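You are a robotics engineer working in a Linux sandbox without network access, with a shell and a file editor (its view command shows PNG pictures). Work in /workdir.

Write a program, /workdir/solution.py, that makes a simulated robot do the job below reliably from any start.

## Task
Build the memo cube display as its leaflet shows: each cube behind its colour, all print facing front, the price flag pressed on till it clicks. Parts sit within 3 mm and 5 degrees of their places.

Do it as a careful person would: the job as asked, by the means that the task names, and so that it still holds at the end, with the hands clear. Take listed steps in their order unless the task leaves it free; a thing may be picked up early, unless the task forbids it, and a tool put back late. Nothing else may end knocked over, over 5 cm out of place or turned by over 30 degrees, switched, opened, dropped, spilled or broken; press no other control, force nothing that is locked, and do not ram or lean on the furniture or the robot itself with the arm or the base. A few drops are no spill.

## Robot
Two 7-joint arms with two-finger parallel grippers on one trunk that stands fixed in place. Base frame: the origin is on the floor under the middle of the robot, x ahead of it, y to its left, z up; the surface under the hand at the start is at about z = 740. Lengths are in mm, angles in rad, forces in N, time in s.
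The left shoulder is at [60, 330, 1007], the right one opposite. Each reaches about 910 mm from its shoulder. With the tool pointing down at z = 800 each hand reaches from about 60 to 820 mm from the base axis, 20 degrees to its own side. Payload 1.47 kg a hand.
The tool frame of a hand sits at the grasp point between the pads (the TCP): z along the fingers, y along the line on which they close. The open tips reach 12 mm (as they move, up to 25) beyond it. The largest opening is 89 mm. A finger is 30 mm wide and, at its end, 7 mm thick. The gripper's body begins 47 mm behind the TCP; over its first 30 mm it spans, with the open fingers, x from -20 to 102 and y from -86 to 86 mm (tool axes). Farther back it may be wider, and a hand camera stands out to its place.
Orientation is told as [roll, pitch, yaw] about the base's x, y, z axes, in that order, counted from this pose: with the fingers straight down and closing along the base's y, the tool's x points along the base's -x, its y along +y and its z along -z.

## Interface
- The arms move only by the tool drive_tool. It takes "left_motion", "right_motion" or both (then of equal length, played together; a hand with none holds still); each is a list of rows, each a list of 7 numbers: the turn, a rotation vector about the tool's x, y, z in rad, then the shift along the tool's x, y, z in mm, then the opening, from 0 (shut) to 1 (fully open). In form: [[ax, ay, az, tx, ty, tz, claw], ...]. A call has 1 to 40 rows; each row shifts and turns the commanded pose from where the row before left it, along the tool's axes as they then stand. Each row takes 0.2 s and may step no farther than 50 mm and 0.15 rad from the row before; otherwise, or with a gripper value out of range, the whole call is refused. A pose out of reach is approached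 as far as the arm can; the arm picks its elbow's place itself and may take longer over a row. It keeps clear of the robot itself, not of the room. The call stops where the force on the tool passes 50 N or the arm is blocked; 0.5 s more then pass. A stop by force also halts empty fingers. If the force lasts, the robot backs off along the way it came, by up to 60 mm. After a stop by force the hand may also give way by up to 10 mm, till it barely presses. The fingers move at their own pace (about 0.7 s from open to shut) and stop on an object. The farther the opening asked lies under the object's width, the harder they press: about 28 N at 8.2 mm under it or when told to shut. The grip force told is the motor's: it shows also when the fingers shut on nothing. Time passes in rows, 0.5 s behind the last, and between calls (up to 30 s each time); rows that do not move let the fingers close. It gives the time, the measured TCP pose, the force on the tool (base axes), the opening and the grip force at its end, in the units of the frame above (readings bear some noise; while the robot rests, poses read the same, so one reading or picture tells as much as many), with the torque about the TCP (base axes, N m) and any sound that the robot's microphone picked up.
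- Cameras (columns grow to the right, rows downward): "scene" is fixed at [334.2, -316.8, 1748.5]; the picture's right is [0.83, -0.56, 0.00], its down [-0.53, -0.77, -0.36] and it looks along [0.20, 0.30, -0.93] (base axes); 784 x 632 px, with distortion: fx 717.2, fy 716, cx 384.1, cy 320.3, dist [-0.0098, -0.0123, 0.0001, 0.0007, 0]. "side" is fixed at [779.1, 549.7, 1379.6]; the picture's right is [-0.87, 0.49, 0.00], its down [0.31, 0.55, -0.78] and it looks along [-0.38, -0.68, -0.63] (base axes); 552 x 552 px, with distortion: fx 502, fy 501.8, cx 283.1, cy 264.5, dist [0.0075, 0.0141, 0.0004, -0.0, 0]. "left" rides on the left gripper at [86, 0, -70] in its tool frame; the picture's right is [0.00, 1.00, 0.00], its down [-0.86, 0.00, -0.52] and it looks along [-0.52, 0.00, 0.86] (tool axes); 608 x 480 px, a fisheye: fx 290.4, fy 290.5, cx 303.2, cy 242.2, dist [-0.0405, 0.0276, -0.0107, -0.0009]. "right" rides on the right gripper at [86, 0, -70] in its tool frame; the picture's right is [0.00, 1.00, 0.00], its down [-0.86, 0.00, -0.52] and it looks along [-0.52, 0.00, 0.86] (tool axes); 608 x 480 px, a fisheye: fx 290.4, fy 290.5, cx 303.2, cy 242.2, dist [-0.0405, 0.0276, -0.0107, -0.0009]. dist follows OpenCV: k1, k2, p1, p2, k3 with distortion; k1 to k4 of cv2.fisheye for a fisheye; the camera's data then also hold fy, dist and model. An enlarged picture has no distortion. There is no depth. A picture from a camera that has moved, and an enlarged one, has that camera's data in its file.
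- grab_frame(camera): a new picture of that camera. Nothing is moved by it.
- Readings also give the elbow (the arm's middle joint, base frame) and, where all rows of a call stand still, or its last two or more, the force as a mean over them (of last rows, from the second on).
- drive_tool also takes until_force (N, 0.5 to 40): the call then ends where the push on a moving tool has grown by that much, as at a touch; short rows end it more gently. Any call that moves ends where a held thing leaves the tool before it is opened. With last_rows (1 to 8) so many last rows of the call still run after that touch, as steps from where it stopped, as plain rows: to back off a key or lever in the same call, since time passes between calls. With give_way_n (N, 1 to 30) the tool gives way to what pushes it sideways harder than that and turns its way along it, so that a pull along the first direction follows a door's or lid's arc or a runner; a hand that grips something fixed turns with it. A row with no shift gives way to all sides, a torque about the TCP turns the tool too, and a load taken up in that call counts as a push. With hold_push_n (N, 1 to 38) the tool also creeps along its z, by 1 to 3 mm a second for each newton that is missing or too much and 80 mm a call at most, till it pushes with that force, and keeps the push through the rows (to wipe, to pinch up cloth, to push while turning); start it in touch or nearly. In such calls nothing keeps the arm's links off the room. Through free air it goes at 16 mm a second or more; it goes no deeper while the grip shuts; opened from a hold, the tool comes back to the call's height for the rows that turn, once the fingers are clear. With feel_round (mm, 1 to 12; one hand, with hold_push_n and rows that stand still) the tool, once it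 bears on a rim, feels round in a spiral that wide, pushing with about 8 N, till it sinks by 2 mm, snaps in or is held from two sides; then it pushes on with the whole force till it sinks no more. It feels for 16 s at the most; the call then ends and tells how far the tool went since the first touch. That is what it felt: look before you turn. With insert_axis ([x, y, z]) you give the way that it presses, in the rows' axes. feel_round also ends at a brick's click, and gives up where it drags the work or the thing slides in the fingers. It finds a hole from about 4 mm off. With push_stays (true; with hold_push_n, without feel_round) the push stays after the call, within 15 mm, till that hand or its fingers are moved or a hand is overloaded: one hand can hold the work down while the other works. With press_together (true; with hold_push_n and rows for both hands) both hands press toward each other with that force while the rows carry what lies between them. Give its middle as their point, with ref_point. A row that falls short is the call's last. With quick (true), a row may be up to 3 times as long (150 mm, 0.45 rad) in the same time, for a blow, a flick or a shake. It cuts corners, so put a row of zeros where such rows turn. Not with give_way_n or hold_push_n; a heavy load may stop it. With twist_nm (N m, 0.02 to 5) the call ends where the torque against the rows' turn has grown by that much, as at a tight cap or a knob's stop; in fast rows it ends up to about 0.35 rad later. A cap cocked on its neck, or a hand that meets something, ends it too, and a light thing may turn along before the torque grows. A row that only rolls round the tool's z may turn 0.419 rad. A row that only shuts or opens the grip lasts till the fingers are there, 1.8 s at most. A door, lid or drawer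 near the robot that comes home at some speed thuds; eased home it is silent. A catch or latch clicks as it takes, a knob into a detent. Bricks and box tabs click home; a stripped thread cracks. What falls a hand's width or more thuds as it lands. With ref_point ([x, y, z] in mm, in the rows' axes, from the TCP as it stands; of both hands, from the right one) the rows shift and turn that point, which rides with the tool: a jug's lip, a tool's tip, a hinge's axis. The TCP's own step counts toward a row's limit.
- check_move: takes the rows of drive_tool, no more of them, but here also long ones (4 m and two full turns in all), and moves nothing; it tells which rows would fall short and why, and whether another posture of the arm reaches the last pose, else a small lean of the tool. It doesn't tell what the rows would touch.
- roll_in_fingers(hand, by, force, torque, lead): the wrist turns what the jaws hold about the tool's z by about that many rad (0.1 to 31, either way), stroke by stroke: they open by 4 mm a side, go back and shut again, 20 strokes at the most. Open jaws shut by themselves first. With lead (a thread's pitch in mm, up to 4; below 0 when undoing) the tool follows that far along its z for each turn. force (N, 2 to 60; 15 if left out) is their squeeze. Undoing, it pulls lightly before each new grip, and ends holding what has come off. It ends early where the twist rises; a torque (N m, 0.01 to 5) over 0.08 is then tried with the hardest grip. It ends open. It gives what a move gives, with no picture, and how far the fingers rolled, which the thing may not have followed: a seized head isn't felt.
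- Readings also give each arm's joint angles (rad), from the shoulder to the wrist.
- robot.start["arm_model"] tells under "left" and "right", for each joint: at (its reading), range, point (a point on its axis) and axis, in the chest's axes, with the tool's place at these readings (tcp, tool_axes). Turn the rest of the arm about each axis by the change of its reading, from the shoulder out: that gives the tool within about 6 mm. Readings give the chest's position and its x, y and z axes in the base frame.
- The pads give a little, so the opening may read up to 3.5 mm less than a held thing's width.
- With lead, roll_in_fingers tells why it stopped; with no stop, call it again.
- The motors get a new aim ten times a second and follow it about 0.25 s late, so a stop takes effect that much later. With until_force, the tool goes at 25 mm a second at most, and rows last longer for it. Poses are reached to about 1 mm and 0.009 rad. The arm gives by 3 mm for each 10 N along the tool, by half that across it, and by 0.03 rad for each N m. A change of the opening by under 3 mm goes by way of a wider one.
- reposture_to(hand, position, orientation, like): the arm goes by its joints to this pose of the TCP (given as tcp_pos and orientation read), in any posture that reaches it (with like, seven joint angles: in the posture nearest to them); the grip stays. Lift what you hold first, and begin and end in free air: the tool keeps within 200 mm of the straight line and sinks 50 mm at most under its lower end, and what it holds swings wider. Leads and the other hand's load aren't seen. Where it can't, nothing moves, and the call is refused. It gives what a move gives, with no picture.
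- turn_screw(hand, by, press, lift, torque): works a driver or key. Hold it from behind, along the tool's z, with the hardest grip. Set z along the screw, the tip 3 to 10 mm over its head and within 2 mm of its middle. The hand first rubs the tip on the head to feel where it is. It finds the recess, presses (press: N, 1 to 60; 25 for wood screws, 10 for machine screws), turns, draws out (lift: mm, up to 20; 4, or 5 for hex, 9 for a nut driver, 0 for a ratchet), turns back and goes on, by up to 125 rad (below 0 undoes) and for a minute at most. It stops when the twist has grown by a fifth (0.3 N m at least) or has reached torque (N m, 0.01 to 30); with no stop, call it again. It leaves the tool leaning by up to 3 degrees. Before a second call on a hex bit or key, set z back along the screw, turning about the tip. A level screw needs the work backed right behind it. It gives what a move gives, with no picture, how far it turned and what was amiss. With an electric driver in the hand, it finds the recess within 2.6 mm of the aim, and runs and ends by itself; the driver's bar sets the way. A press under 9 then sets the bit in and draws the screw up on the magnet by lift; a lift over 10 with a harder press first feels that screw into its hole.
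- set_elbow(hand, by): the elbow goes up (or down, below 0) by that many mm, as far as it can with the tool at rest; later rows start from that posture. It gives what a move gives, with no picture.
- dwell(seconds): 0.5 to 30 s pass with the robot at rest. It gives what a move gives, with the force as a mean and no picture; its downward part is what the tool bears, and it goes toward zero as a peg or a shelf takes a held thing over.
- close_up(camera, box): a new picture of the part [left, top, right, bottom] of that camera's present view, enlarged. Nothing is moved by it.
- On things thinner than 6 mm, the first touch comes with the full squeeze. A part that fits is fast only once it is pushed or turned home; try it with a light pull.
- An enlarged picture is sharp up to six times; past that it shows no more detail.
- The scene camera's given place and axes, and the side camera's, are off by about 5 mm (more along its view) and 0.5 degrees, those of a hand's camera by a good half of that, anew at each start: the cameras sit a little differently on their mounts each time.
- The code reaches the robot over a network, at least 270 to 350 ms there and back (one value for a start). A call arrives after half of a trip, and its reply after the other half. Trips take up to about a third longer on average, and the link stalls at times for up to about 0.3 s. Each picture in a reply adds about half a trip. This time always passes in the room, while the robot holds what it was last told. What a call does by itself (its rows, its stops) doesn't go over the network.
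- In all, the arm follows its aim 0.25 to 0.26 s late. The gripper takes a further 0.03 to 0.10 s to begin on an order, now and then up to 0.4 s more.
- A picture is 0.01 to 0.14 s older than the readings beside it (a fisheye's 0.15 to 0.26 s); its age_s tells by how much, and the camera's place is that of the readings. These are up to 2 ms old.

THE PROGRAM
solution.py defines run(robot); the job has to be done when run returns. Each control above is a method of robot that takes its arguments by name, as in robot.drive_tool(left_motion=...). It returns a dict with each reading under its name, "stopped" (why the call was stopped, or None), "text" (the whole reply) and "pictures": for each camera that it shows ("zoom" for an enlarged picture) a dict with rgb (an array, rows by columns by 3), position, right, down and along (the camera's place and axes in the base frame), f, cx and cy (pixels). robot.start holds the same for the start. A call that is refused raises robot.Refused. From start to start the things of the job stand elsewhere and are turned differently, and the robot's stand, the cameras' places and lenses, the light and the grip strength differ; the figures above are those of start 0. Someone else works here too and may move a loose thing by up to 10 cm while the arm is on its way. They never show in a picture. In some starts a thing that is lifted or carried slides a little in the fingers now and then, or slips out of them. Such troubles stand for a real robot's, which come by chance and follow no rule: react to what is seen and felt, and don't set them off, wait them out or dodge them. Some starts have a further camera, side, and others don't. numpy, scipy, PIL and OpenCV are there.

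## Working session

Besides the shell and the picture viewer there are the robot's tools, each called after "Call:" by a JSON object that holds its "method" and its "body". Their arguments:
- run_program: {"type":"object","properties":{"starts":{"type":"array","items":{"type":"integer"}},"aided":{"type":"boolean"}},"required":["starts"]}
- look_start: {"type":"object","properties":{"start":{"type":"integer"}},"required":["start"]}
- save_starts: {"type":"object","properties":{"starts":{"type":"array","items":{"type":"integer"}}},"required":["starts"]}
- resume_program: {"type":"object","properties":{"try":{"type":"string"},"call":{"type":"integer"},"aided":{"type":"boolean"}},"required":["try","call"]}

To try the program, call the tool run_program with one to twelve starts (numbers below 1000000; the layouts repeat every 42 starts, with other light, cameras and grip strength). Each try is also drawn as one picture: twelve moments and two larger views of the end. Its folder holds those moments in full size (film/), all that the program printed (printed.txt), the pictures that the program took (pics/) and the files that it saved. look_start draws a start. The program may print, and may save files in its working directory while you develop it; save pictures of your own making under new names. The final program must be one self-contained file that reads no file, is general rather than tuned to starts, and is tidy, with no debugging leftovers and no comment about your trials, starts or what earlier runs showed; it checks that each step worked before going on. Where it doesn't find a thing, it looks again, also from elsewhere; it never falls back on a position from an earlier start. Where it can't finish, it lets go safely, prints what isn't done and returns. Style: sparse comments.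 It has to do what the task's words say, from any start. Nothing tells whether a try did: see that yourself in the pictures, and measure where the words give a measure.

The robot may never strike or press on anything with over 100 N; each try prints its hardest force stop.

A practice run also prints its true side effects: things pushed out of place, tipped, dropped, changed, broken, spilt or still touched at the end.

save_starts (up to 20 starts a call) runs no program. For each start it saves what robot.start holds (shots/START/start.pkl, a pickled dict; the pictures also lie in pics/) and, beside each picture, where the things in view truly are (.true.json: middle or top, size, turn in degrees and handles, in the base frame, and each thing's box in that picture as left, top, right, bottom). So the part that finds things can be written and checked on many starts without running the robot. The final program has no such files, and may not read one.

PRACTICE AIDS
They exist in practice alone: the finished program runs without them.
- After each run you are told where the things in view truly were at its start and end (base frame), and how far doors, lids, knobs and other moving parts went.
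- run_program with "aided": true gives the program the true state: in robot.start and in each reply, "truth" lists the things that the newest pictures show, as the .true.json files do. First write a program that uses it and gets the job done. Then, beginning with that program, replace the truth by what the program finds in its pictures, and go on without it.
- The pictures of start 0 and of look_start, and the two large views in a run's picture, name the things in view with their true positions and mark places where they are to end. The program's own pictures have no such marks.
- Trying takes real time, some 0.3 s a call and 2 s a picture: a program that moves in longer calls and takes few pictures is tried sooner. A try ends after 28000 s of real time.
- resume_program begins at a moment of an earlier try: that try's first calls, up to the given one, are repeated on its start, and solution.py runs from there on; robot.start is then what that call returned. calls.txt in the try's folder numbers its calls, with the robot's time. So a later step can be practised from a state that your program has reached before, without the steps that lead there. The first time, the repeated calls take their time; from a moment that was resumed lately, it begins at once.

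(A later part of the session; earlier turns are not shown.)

View /workdir/out/sheet0.png

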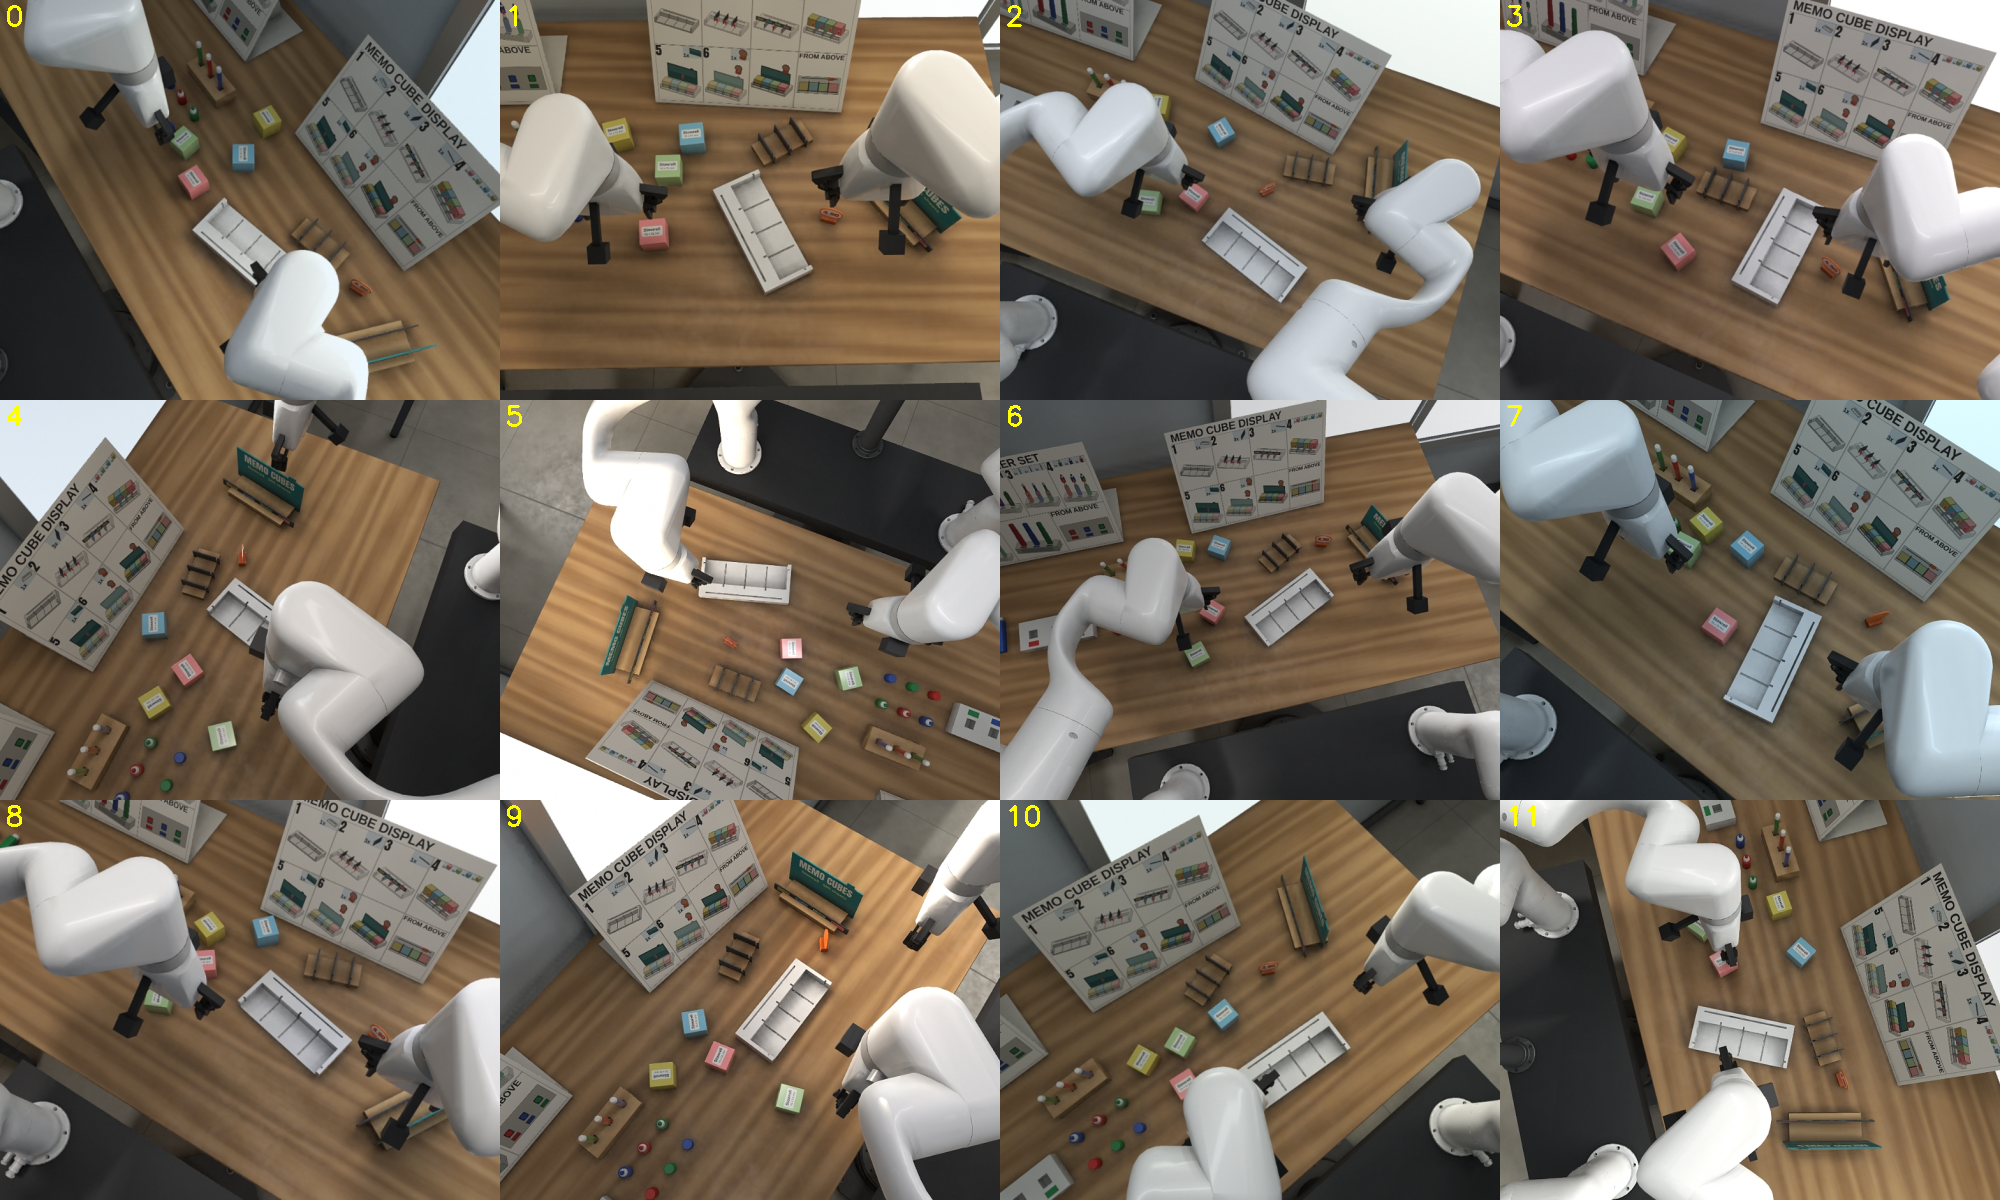

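View /workdir/out/sheet1.png

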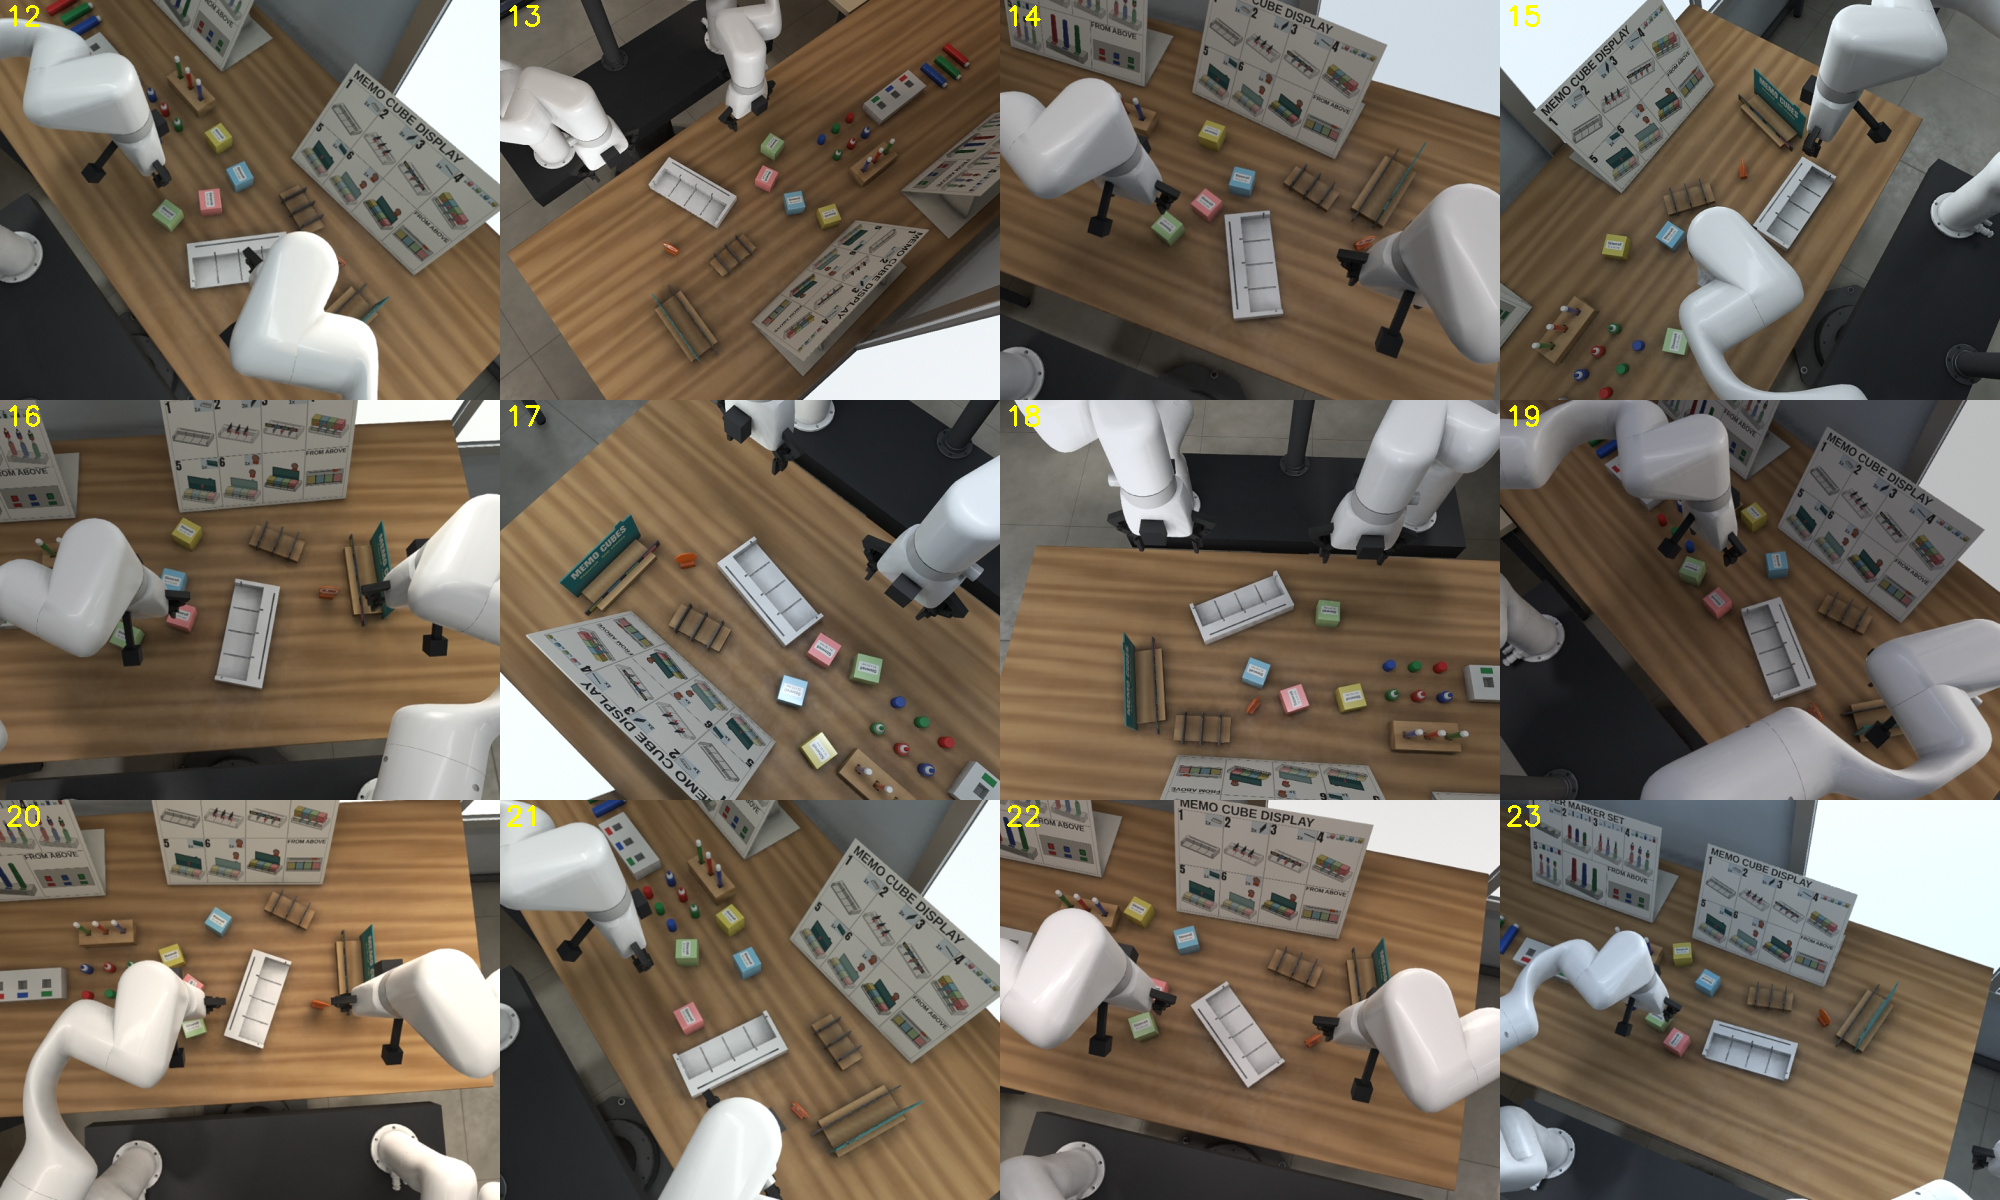

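```bash
cd /workdir; cat > dev/xlib.py <<'E'
import numpy as np, cv2, pickle, time
from scipy.spatial.transform import Rotation as Rot
R0 = np.diag([-1.0, 1.0, -1.0])
def rot(roll=0, pitch=0, yaw=0):
    return Rot.from_euler('xyz', [roll, pitch, yaw]).as_matrix() @ R0
def rz(a): return Rot.from_euler('z', a).as_matrix()
class X:
    def __init__(s, robot):
        s.r = robot; s.last = dict(robot.start); s.n = 0
        s.claw = {h: s.last[h+'_width']/89 for h in ('left','right')}
    def upd(s, res):
        s.last.update({k:v for k,v in res.items()}); return res
    def pose(s, h):
        return np.array(s.last[h+'_tcp_pos'],float), rot(*s.last[h+'_orientation'])
    def rows(s, p0, R0_, p1, R1, claw, step=45, astep=0.14):
        rv = Rot.from_matrix(R0_.T @ R1).as_rotvec()
        n = max(1, int(np.ceil(max(np.linalg.norm(p1-p0)/step, np.linalg.norm(rv)/astep))))
        out = []; R = R0_
        for i in range(n):
            out.append([*(rv/n), *(R.T @ (p1-p0)/n), claw]); R = R @ Rot.from_rotvec(rv/n).as_matrix()
        return [[float(v) for v in r] for r in out]
    def go(s, h, p, R=None, claw=None, step=45, astep=0.14, **kw):
        p0, Ra = s.pose(h)
        if R is None: R = Ra
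        if claw is not None: s.claw[h] = claw
        rows = s.rows(p0, Ra, np.array(p,float), R, min(1,s.claw[h]), step, astep)
        for i in range(0,len(rows),40):
            res = s.upd(s.r.drive_tool(**{h+'_motion': rows[i:i+40]}, **kw))
        q, Rq = s.pose(h)
        print(h,'go',np.round(p,1),'got',q,'aerr %.3f'%np.linalg.norm(Rot.from_matrix(R.T@Rq).as_rotvec()),res['stopped'],'t',res['time_s'],'F',res[h+'_ft_force'],'w',res[h+'_width'],'J',res[h+'_joint angles'])
        return res
    def snap(s, cam, name, box=None):
        res = s.r.grab_frame(camera=cam) if box is None else s.r.close_up(camera=cam, box=[int(b) for b in box])
        pic = res['pictures'][cam if box is None else 'zoom']
        pickle.dump({'pic':pic,'res':{k:v for k,v in res.items() if k!='pictures'}}, open(name+'.pkl','wb'))
        cv2.imwrite(name+'.png', pic['rgb'][:,:,::-1])
        return res
E
cat > dev/e1.py <<'E'
def run(robot):
    x = X(robot)
    print(robot.start.get('truth'))
    r = x.go('left',[300,450,1050]); print(r['text']); print(r.keys(), r['pictures'].keys())
    x.go('right',[300,-450,1050])
    r = x.snap('scene','scene'); print(r['text']); print(r.keys())
    r = x.snap('scene','leaf',[460,40,784,440]); print(r['text']); print({k:v for k,v in r['pictures']['zoom'].items() if k!='rgb'})
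    x.snap('scene','base',[290,300,460,470])
    x.go('right',[620,-130,1000],rot(0,-0.5,0))
    x.snap('right','leafh')
    x.snap('right','leafh1',[150,50,460,300])
    x.snap('right','leafh2',[160,60,310,200])
    x.snap('right','leafh3',[300,60,450,200])
    x.snap('right','leafh4',[160,170,310,310])
    x.snap('right','leafh5',[300,170,450,310])
E
cat dev/xlib.py dev/e1.py > solution.py
```

```text
(no output)
```

Call:
{"method": "run_program", "body": {"starts": [0], "aided": true}}

```text
start 0: the program ran to its end; ended at 13 s after 12 calls; force stops 0; side effects: none; picture: runs/005_start0/film.png
truly, at the start (base frame, mm): display base middle [488.0, -96.0, 757.0], turned 104.0 degrees; divider middle [621.0, -138.0, 762.0], turned -77.0 degrees; divider middle [630.0, -177.0, 762.0], turned -77.0 degrees; divider middle [639.0, -216.0, 762.0], turned -77.0 degrees; front fence middle [581.0, -393.0, 758.0], turned 159.0 degrees; header board middle [565.0, -435.0, 808.0], turned 159.0 degrees; memo cube middle [710.0, 145.0, 765.0], turned 85.0 degrees; memo cube middle [606.0, 95.0, 765.0], turned -124.0 degrees; memo cube middle [510.0, 209.0, 765.0], turned 12.0 degrees; memo cube middle [474.0, 107.0, 765.0], turned -90.0 degrees; price flag middle [637.0, -303.0, 772.0], turned -69.0 degrees; marker cap middle [505.0, 270.0, 756.0], turned -90.0 degrees; board holder middle [572.0, -415.0, 749.0], turned 159.0 degrees; nib holder middle [575.0, 270.0, 766.0], turned -90.0 degrees; divider holder middle [630.0, -177.0, 748.0], turned -77.0 degrees; marker cap middle [505.0, 330.0, 756.0], turned -90.0 degrees
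truly, at the end (base frame, mm): display base middle [488.0, -96.0, 757.0], turned 104.0 degrees; divider middle [621.0, -138.0, 762.0], turned -77.0 degrees; divider middle [630.0, -177.0, 762.0], turned -77.0 degrees; divider middle [639.0, -216.0, 762.0], turned -77.0 degrees; front fence middle [581.0, -393.0, 758.0], turned 159.0 degrees; header board middle [565.0, -435.0, 808.0], turned 159.0 degrees; memo cube middle [710.0, 145.0, 765.0], turned 85.0 degrees; memo cube middle [606.0, 95.0, 765.0], turned -124.0 degrees; memo cube middle [510.0, 209.0, 765.0], turned 12.0 degrees; memo cube middle [474.0, 107.0, 765.0], turned -90.0 degrees; price flag middle [637.0, -303.0, 772.0], turned -69.0 degrees; divider holder middle [630.0, -177.0, 748.0], turned -77.0 degrees; display leaflet middle [848.0, -122.0, 873.0], turned -91.0 degrees; marker cap middle [505.0, 390.0, 756.0], turned -90.0 degrees; marker cap middle [505.0, 330.0, 756.0], turned -90.0 degrees; board holder middle [572.0, -415.0, 749.0], turned 159.0 degrees
: 159.0, 'tilt': 0, 'foot_top_z': [740.0, 758.0]}, {'name': 'nib holder', 'centre': [575.0, 270.0, 766.0], 'size': [24.0, 24.0, 53.0], 'yaw': -90.0, 'tilt': 0, 'foot_top_z': [740.0, 793.0]}, {'name': 'divider holder', 'centre': [630.0, -177.0, 748.0], 'size': [125.0, 55.0, 16.0], 'yaw': -77.0, 'tilt': 0, 'foot_top_z': [740.0, 756.0]}, {'name': 'marker cap', 'centre': [505.0, 330.0, 756.0], 'size': [23.0, 22.0, 32.0], 'yaw': -90.0, 'tilt': 0, 'foot_top_z': [740.0, 772.0]}]
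left go [ 300  450 1050] got [ 299.4  448.4 1048.7] aerr 0.003 None t 2.5 F [0.4, 0.5, 0.3] w 89.0 J [0.717, -1.1, -0.667, 2.374, -0.59, 1.731, -2.873]
time_s: 2.5
left_tcp_pos: [299.4, 448.4, 1048.7]
left_orientation: [-0.002, 0.0, 0.002]
left_ft_force: [0.4, 0.5, 0.3]
left_ft_torque: [0.01, 0.02, 0.0]
left_width: 89.0
left_grasp_force: 0.0
left_joint angles: [0.717, -1.1, -0.667, 2.374, -0.59, 1.731, -2.873]
left_elbow: [-100.3, 513.2, 1176.6]
right_tcp_pos: [433.2, -275.2, 1005.0]
right_orientation: [0.0, 0.0, 0.0]
right_ft_force: [0.1, 0.6, 0.2]
right_ft_torque: [0.03, -0.02, 0.0]
right_width: 88.9
right_grasp_force: 0.0
right_joint angles: [1.407, -0.724, -0.983, 2.229, -0.593, 1.403, -2.466]
right_elbow: [78.9, -507.2, 1247.4]
left joints allow a turn about the tool's z of: [1.047, -6.283]
chest position: [-0.2, -0.0, 1007.0]
chest axes: [[1.0, 0.0001, 0.0], [-0.0001, 1.0, 0.0], [0.0, 0.0, 1.0]]
dict_keys(['stopped', 'text', 'time_s', 'left_tcp_pos', 'left_orientation', 'left_ft_force', 'left_ft_torque', 'left_width', 'left_grasp_force', 'left_joint angles', 'left_elbow', 'right_tcp_pos', 'right_orientation', 'right_ft_force', 'right_ft_torque', 'right_width', 'right_grasp_force', 'right_joint angles', 'right_elbow', "left joints allow a turn about the tool's z of", 'chest position', 'chest axes', 'truth', 'pictures']) dict_keys([])
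right go [ 300 -450 1050] got [ 299.1 -450.7 1048.7] aerr 0.006 None t 4.3 F [-0.2, -0.6, -0.5] w 88.9 J [0.901, -1.241, -0.7, 2.353, -0.689, 1.855, -2.738]
taken
dict_keys(['stopped', 'text', 'taken', 'truth', 'pictures'])
1.58 times; it has an f, cx and cy of its own
{'position': array([ 334.2, -316.8, 1748.5]), 'right': array([ 0.8259, -0.5638,  0.    ]), 'down': array([-0.5256, -0.7699, -0.3621]), 'along': array([ 0.2041,  0.299 , -0.9322]), 'f': 1132.1, 'cx': 145.4, 'cy': 446.1, 'age_s': 0.024}
right go [ 620 -130 1000] got [ 620.1 -131.8 1000.3] aerr 0.004 None t 9.7 F [1.0, -0.3, -0.1] w 88.9 J [2.314, -0.377, -1.798, 1.95, -0.845, 0.787, -2.208]
```

```bash
cd /workdir; ls -R runs/005_start0; cat runs/005_start0/calls.txt; ls
```

```text
runs/005_start0:
base.pkl
base.png
calls.txt
film
film.png
leaf.pkl
leaf.png
leafh.pkl
leafh.png
leafh1.pkl
leafh1.png
leafh2.pkl
leafh2.png
leafh3.pkl
leafh3.png
leafh4.pkl
leafh4.png
leafh5.pkl
leafh5.png
pics
printed.txt
scene.pkl
scene.png
solution.py

runs/005_start0/film:
00_0s.png
01_0s.png
02_5s.png
03_5s.png
04_5s.png
05_5s.png
06_10s.png
07_10s.png
08_10s.png
09_10s.png
10_13s.png
11_13s.png

runs/005_start0/pics:
000_left.json
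000_left.png
000_right.json
000_right.png
000_scene.json
000_scene.png
000_side.json
000_side.png
003_scene.json
003_scene.png
004_zoom.json
004_zoom.png
005_zoom.json
005_zoom.png
008_right.json
008_right.png
009_zoom.json
009_zoom.png
010_zoom.json
010_zoom.png
011_zoom.json
011_zoom.png
012_zoom.json
012_zoom.png
013_zoom.json
013_zoom.png
1 2.5 s drive_tool
2 4.3 s drive_tool
3 4.6 s grab_frame
4 5.1 s close_up
5 5.7 s close_up
6 9.7 s drive_tool
7 10.1 s grab_frame
8 10.6 s close_up
9 11.1 s close_up
10 11.6 s close_up
11 12.0 s close_up
12 12.5 s close_up
dev
out
pics
runs
shots
solution.py
start0
```

View /workdir/runs/005_start0/leafh.png

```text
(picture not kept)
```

View /workdir/runs/005_start0/leaf.png

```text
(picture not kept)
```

View /workdir/runs/005_start0/base.png

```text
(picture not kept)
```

```bash
cd /workdir; cat >> dev/xlib.py <<'E'
def project(pic, P):
    P = np.atleast_2d(np.array(P,float)) - pic['position']
    c = np.stack([P@pic['right'], P@pic['down'], P@pic['along']], -1)
    xy = c[:,:2]/c[:,2:3]
    r = np.linalg.norm(xy,axis=1,keepdims=True)
    if pic.get('model')=='fisheye':
        th = np.arctan2(np.linalg.norm(c[:,:2],axis=1,keepdims=True), c[:,2:3]); k = pic['dist']
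        td = th*(1+k[0]*th**2+k[1]*th**4+k[2]*th**6+k[3]*th**8)
        xy = c[:,:2]/np.maximum(np.linalg.norm(c[:,:2],axis=1,keepdims=True),1e-9)*td
    elif pic.get('model')=='radial':
        k1,k2,p1,p2,k3 = pic['dist']; x,y = xy[:,:1],xy[:,1:]; r2=r*r
        d = 1+k1*r2+k2*r2**2+k3*r2**3
        xy = np.hstack([x*d+2*p1*x*y+p2*(r2+2*x*x), y*d+p1*(r2+2*y*y)+2*p2*x*y])
    return xy*[pic['f'],pic.get('fy',pic['f'])]+[pic['cx'],pic['cy']]
def campic(x, h):
    p,R = x.pose(h)
    d = dict(x.r.start['pictures'][h])
    d['position'] = p+R@np.array([86,0,-70.]); d['right']=R[:,1]; d['down']=R@np.array([-.8549,0,-.5188]); d['along']=R@np.array([-.5188,0,.8549])
    return d
def zoom_at(x, cam, name, P, half):
    pic = campic(x,cam) if cam in('left','right') else x.r.start['pictures'][cam]
    u,v = project(pic,P)[0]; H,W = pic['rgb'].shape[:2]
    hw = half*W/H
    u = min(max(u,hw),W-hw); v = min(max(v,half),H-half)
    return x.snap(cam,name,[u-hw,v-half,u+hw,v+half])
def lookat(x, h, P, yaw, elev, dist, roll=0):
    # camera looks at P from dist, along a direction with this yaw, elev below the level
    a = np.array([np.cos(yaw)*np.cos(elev), np.sin(yaw)*np.cos(elev), -np.sin(elev)])
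    R = rot(0, -(np.radians(58.75)-elev), yaw)
    c = np.array(P)-a*dist
    return x.go(h, c-R@np.array([86,0,-70.]), R)
E
cat > dev/e1.py <<'E'
def run(robot):
    x = X(robot)
    x.go('left',[300,450,1050])
    x.go('right',[620,-130,1050],rot(0,-0.9,0))
    r = x.snap('right','leafh')
    print(r['truth'])
    for i,(u,v) in enumerate([(430,140),(350,140),(270,140),(190,140),(430,220),(350,220),(270,220),(190,220)]):
        x.snap('right','lf%d'%i,[u-62,v-50,u+62,v+50])
    x.go('right',[450,-200,1000],rot(0,0,0))
    for nm,P,yaw,el,dist,half in [('div',[630,-177,762],np.radians(-60),0.7,260,70),('div2',[630,-177,762],np.radians(13),1.1,230,80),
        ('flag',[637,-303,772],np.radians(21),0.75,260,50),('flag2',[637,-303,772],np.radians(-69),0.9,260,50),
        ('board',[575,-410,790],np.radians(-111),0.75,300,110),
        ('base',[488,-96,760],np.radians(14),1.1,260,120),('base2',[488,-96,760],np.radians(-76),0.9,260,100),('base3',[488,-96,760],np.radians(-166),0.9,260,120)]:
        lookat(x,'right',P,yaw,el,dist)
        x.snap('right',nm+'_w')
        zoom_at(x,'right',nm,P,half)
E
cat dev/xlib.py dev/e1.py > solution.py
```

```text
(no output)
```

Call:
{"method": "run_program", "body": {"starts": [0], "aided": true}}

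```text
start 0: the program ran to its end; ended at 45 s after 36 calls; force stops 0; side effects: none; picture: runs/006_start0/film.png
truly, at the start (base frame, mm): display base middle [488.0, -96.0, 757.0], turned 104.0 degrees; divider middle [621.0, -138.0, 762.0], turned -77.0 degrees; divider middle [630.0, -177.0, 762.0], turned -77.0 degrees; divider middle [639.0, -216.0, 762.0], turned -77.0 degrees; front fence middle [581.0, -393.0, 758.0], turned 159.0 degrees; header board middle [565.0, -435.0, 808.0], turned 159.0 degrees; memo cube middle [710.0, 145.0, 765.0], turned 85.0 degrees; memo cube middle [606.0, 95.0, 765.0], turned -124.0 degrees; memo cube middle [510.0, 209.0, 765.0], turned 12.0 degrees; memo cube middle [474.0, 107.0, 765.0], turned -90.0 degrees; price flag middle [637.0, -303.0, 772.0], turned -69.0 degrees; marker cap middle [505.0, 270.0, 756.0], turned -90.0 degrees; board holder middle [572.0, -415.0, 749.0], turned 159.0 degrees; nib holder middle [575.0, 270.0, 766.0], turned -90.0 degrees; divider holder middle [630.0, -177.0, 748.0], turned -77.0 degrees; marker cap middle [505.0, 330.0, 756.0], turned -90.0 degrees
truly, at the end (base frame, mm): display base middle [488.0, -96.0, 757.0], turned 104.0 degrees; divider middle [621.0, -138.0, 762.0], turned -77.0 degrees; divider middle [630.0, -177.0, 762.0], turned -77.0 degrees; divider middle [639.0, -216.0, 762.0], turned -77.0 degrees; front fence middle [581.0, -393.0, 758.0], turned 159.0 degrees; header board middle [565.0, -435.0, 808.0], turned 159.0 degrees; memo cube middle [710.0, 145.0, 765.0], turned 85.0 degrees; memo cube middle [606.0, 95.0, 765.0], turned -124.0 degrees; memo cube middle [510.0, 209.0, 765.0], turned 12.0 degrees; memo cube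 middle [474.0, 107.0, 765.0], turned -90.0 degrees; price flag middle [637.0, -303.0, 772.0], turned -69.0 degrees; divider holder middle [630.0, -177.0, 748.0], turned -77.0 degrees; display leaflet middle [848.0, -122.0, 873.0], turned -91.0 degrees; marker cap middle [505.0, 390.0, 756.0], turned -90.0 degrees; board holder middle [572.0, -415.0, 749.0], turned 159.0 degrees; marker cap middle [505.0, 330.0, 756.0], turned -90.0 degrees
0], 'yaw': 12.0, 'tilt': 0, 'foot_top_z': [740.0, 790.0]}, {'name': 'memo cube', 'centre': [474.0, 107.0, 765.0], 'size': [51.0, 51.0, 50.0], 'yaw': -90.0, 'tilt': 0, 'foot_top_z': [740.0, 790.0]}, {'name': 'price flag', 'centre': [637.0, -303.0, 772.0], 'size': [48.0, 18.0, 64.0], 'yaw': -69.0, 'tilt': 0, 'foot_top_z': [740.0, 804.0]}, {'name': 'divider holder', 'centre': [630.0, -177.0, 748.0], 'size': [125.0, 55.0, 16.0], 'yaw': -77.0, 'tilt': 0, 'foot_top_z': [740.0, 756.0]}, {'name': 'display leaflet', 'centre': [848.0, -122.0, 873.0], 'size': [420.0, 193.0, 265.0], 'yaw': -91.0, 'tilt': 0, 'foot_top_z': [740.0, 1005.0]}, {'name': 'marker cap', 'centre': [505.0, 390.0, 756.0], 'size': [23.0, 22.0, 32.0], 'yaw': -90.0, 'tilt': 0, 'foot_top_z': [740.0, 772.0]}, {'name': 'marker cap', 'centre': [505.0, 330.0, 756.0], 'size': [23.0, 22.0, 32.0], 'yaw': -90.0, 'tilt': 0, 'foot_top_z': [740.0, 772.0]}, {'name': 'marker block', 'centre': [540.0, 550.0, 757.0], 'size': [200.0, 80.0, 34.0], 'yaw': -90.0, 'tilt': 0, 'foot_top_z': [740.0, 774.0]}]
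right go [ 450 -200 1000] got [ 452.3 -200.8 1001.6] aerr 0.009 None t 11.9 F [0.4, -0.4, 0.1] w 88.9 J [1.609, -0.541, -1.077, 2.143, -0.497, 1.306, -2.405]
right go [582.5 -94.7 890.7] got [581.7 -94.3 890.4] aerr 0.004 None t 15.2 F [-0.1, 0.0, 0.1] w 88.9 J [1.405, 0.726, -1.091, 1.733, 0.358, 1.025, -1.833]
right go [ 606.8 -182.4  890.8] got [ 607.1 -181.7  889.6] aerr 0.003 None t 19.8 F [0.3, -1.1, -0.3] w 88.9 J [0.127, 0.456, 0.162, 1.649, -0.072, 1.119, -3.058]
right go [ 554.4 -334.7  905.2] got [ 552.8 -332.9  909.3] aerr 0.005 None t 23.3 F [-0.9, 0.4, -0.4] w 88.9 J [-1.576, 0.538, 1.602, 2.272, -0.679, 0.721, -3.061]
right go [ 612.8 -239.9  917. ] got [ 612.6 -241.8  912.7] aerr 0.010 None t 27.5 F [0.5, -0.2, 0.0] w 88.9 J [-0.552, 0.501, 0.908, 1.744, -0.572, 1.141, -1.381]
right go [ 617.2 -300.1  950.5] got [ 617.3 -300.6  951.1] aerr 0.005 None t 30.5 F [-0.3, 0.0, 0.1] w 88.9 J [-0.393, 0.51, 0.709, 1.511, -0.545, 1.431, -0.796]
right go [ 451.7 -105.   915.5] got [ 453.1 -106.5  914. ] aerr 0.007 None t 35.5 F [0.1, -0.7, -0.5] w 88.9 J [-0.848, 0.347, 1.454, 2.107, -0.361, 1.094, -2.601]
right go [471.7 -30.5 905. ] got [470.5 -29.7 905.1] aerr 0.008 None t 39.7 F [-1.0, 0.1, -0.5] w 88.9 J [-0.148, 0.361, 0.92, 1.913, -0.445, 1.114, -0.84]
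right go [553.5 -79.7 905. ] got [554.6 -78.2 905.9] aerr 0.007 None t 44.0 F [-0.4, 0.2, -0.1] w 88.9 J [-0.03, 0.504, 0.607, 1.618, -0.258, 1.232, 0.386]
```

```bash
cd /workdir; cat > dev/tile.py <<'E'
import sys,cv2,numpy as np
# tile.py out cols [rot] [gain=g] files...
out=sys.argv[1]; cols=int(sys.argv[2]); fs=sys.argv[3:]
rot='rot' in fs; gain=[float(f[5:]) for f in fs if f.startswith('gain=')]; sc=[float(f[3:]) for f in fs if f.startswith('sc=')]
fs=[f for f in fs if f.endswith('.png')]
ims=[cv2.imread(f) for f in fs]
H,W=ims[0].shape[:2]
if sc: H,W=int(H*sc[0]),int(W*sc[0])
ims=[cv2.resize(i,(W,H),interpolation=cv2.INTER_AREA) for i in ims]
if rot: ims=[i[::-1,::-1].copy() for i in ims]
if gain: ims=[np.clip(i*gain[0],0,255).astype(np.uint8) for i in ims]
for i,f in zip(ims,fs): cv2.putText(i,f.split('/')[-1][:-4],(4,14),0,0.45,(0,255,255),1)
while len(ims)%cols: ims.append(np.zeros_like(ims[0]))
cv2.imwrite(out,np.vstack([np.hstack(ims[i:i+cols]) for i in range(0,len(ims),cols)]))
E
R=runs/006_start0; python3 dev/tile.py out/a.png 3 rot gain=1.7 $R/leafh.png $R/lf?.png; python3 dev/tile.py out/b.png 3 rot gain=1.3 $R/div.png $R/div2.png $R/flag.png $R/flag2.png $R/board.png $R/base.png $R/base2.png $R/base3.png $R/board_w.png
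```

```text
(no output)
```

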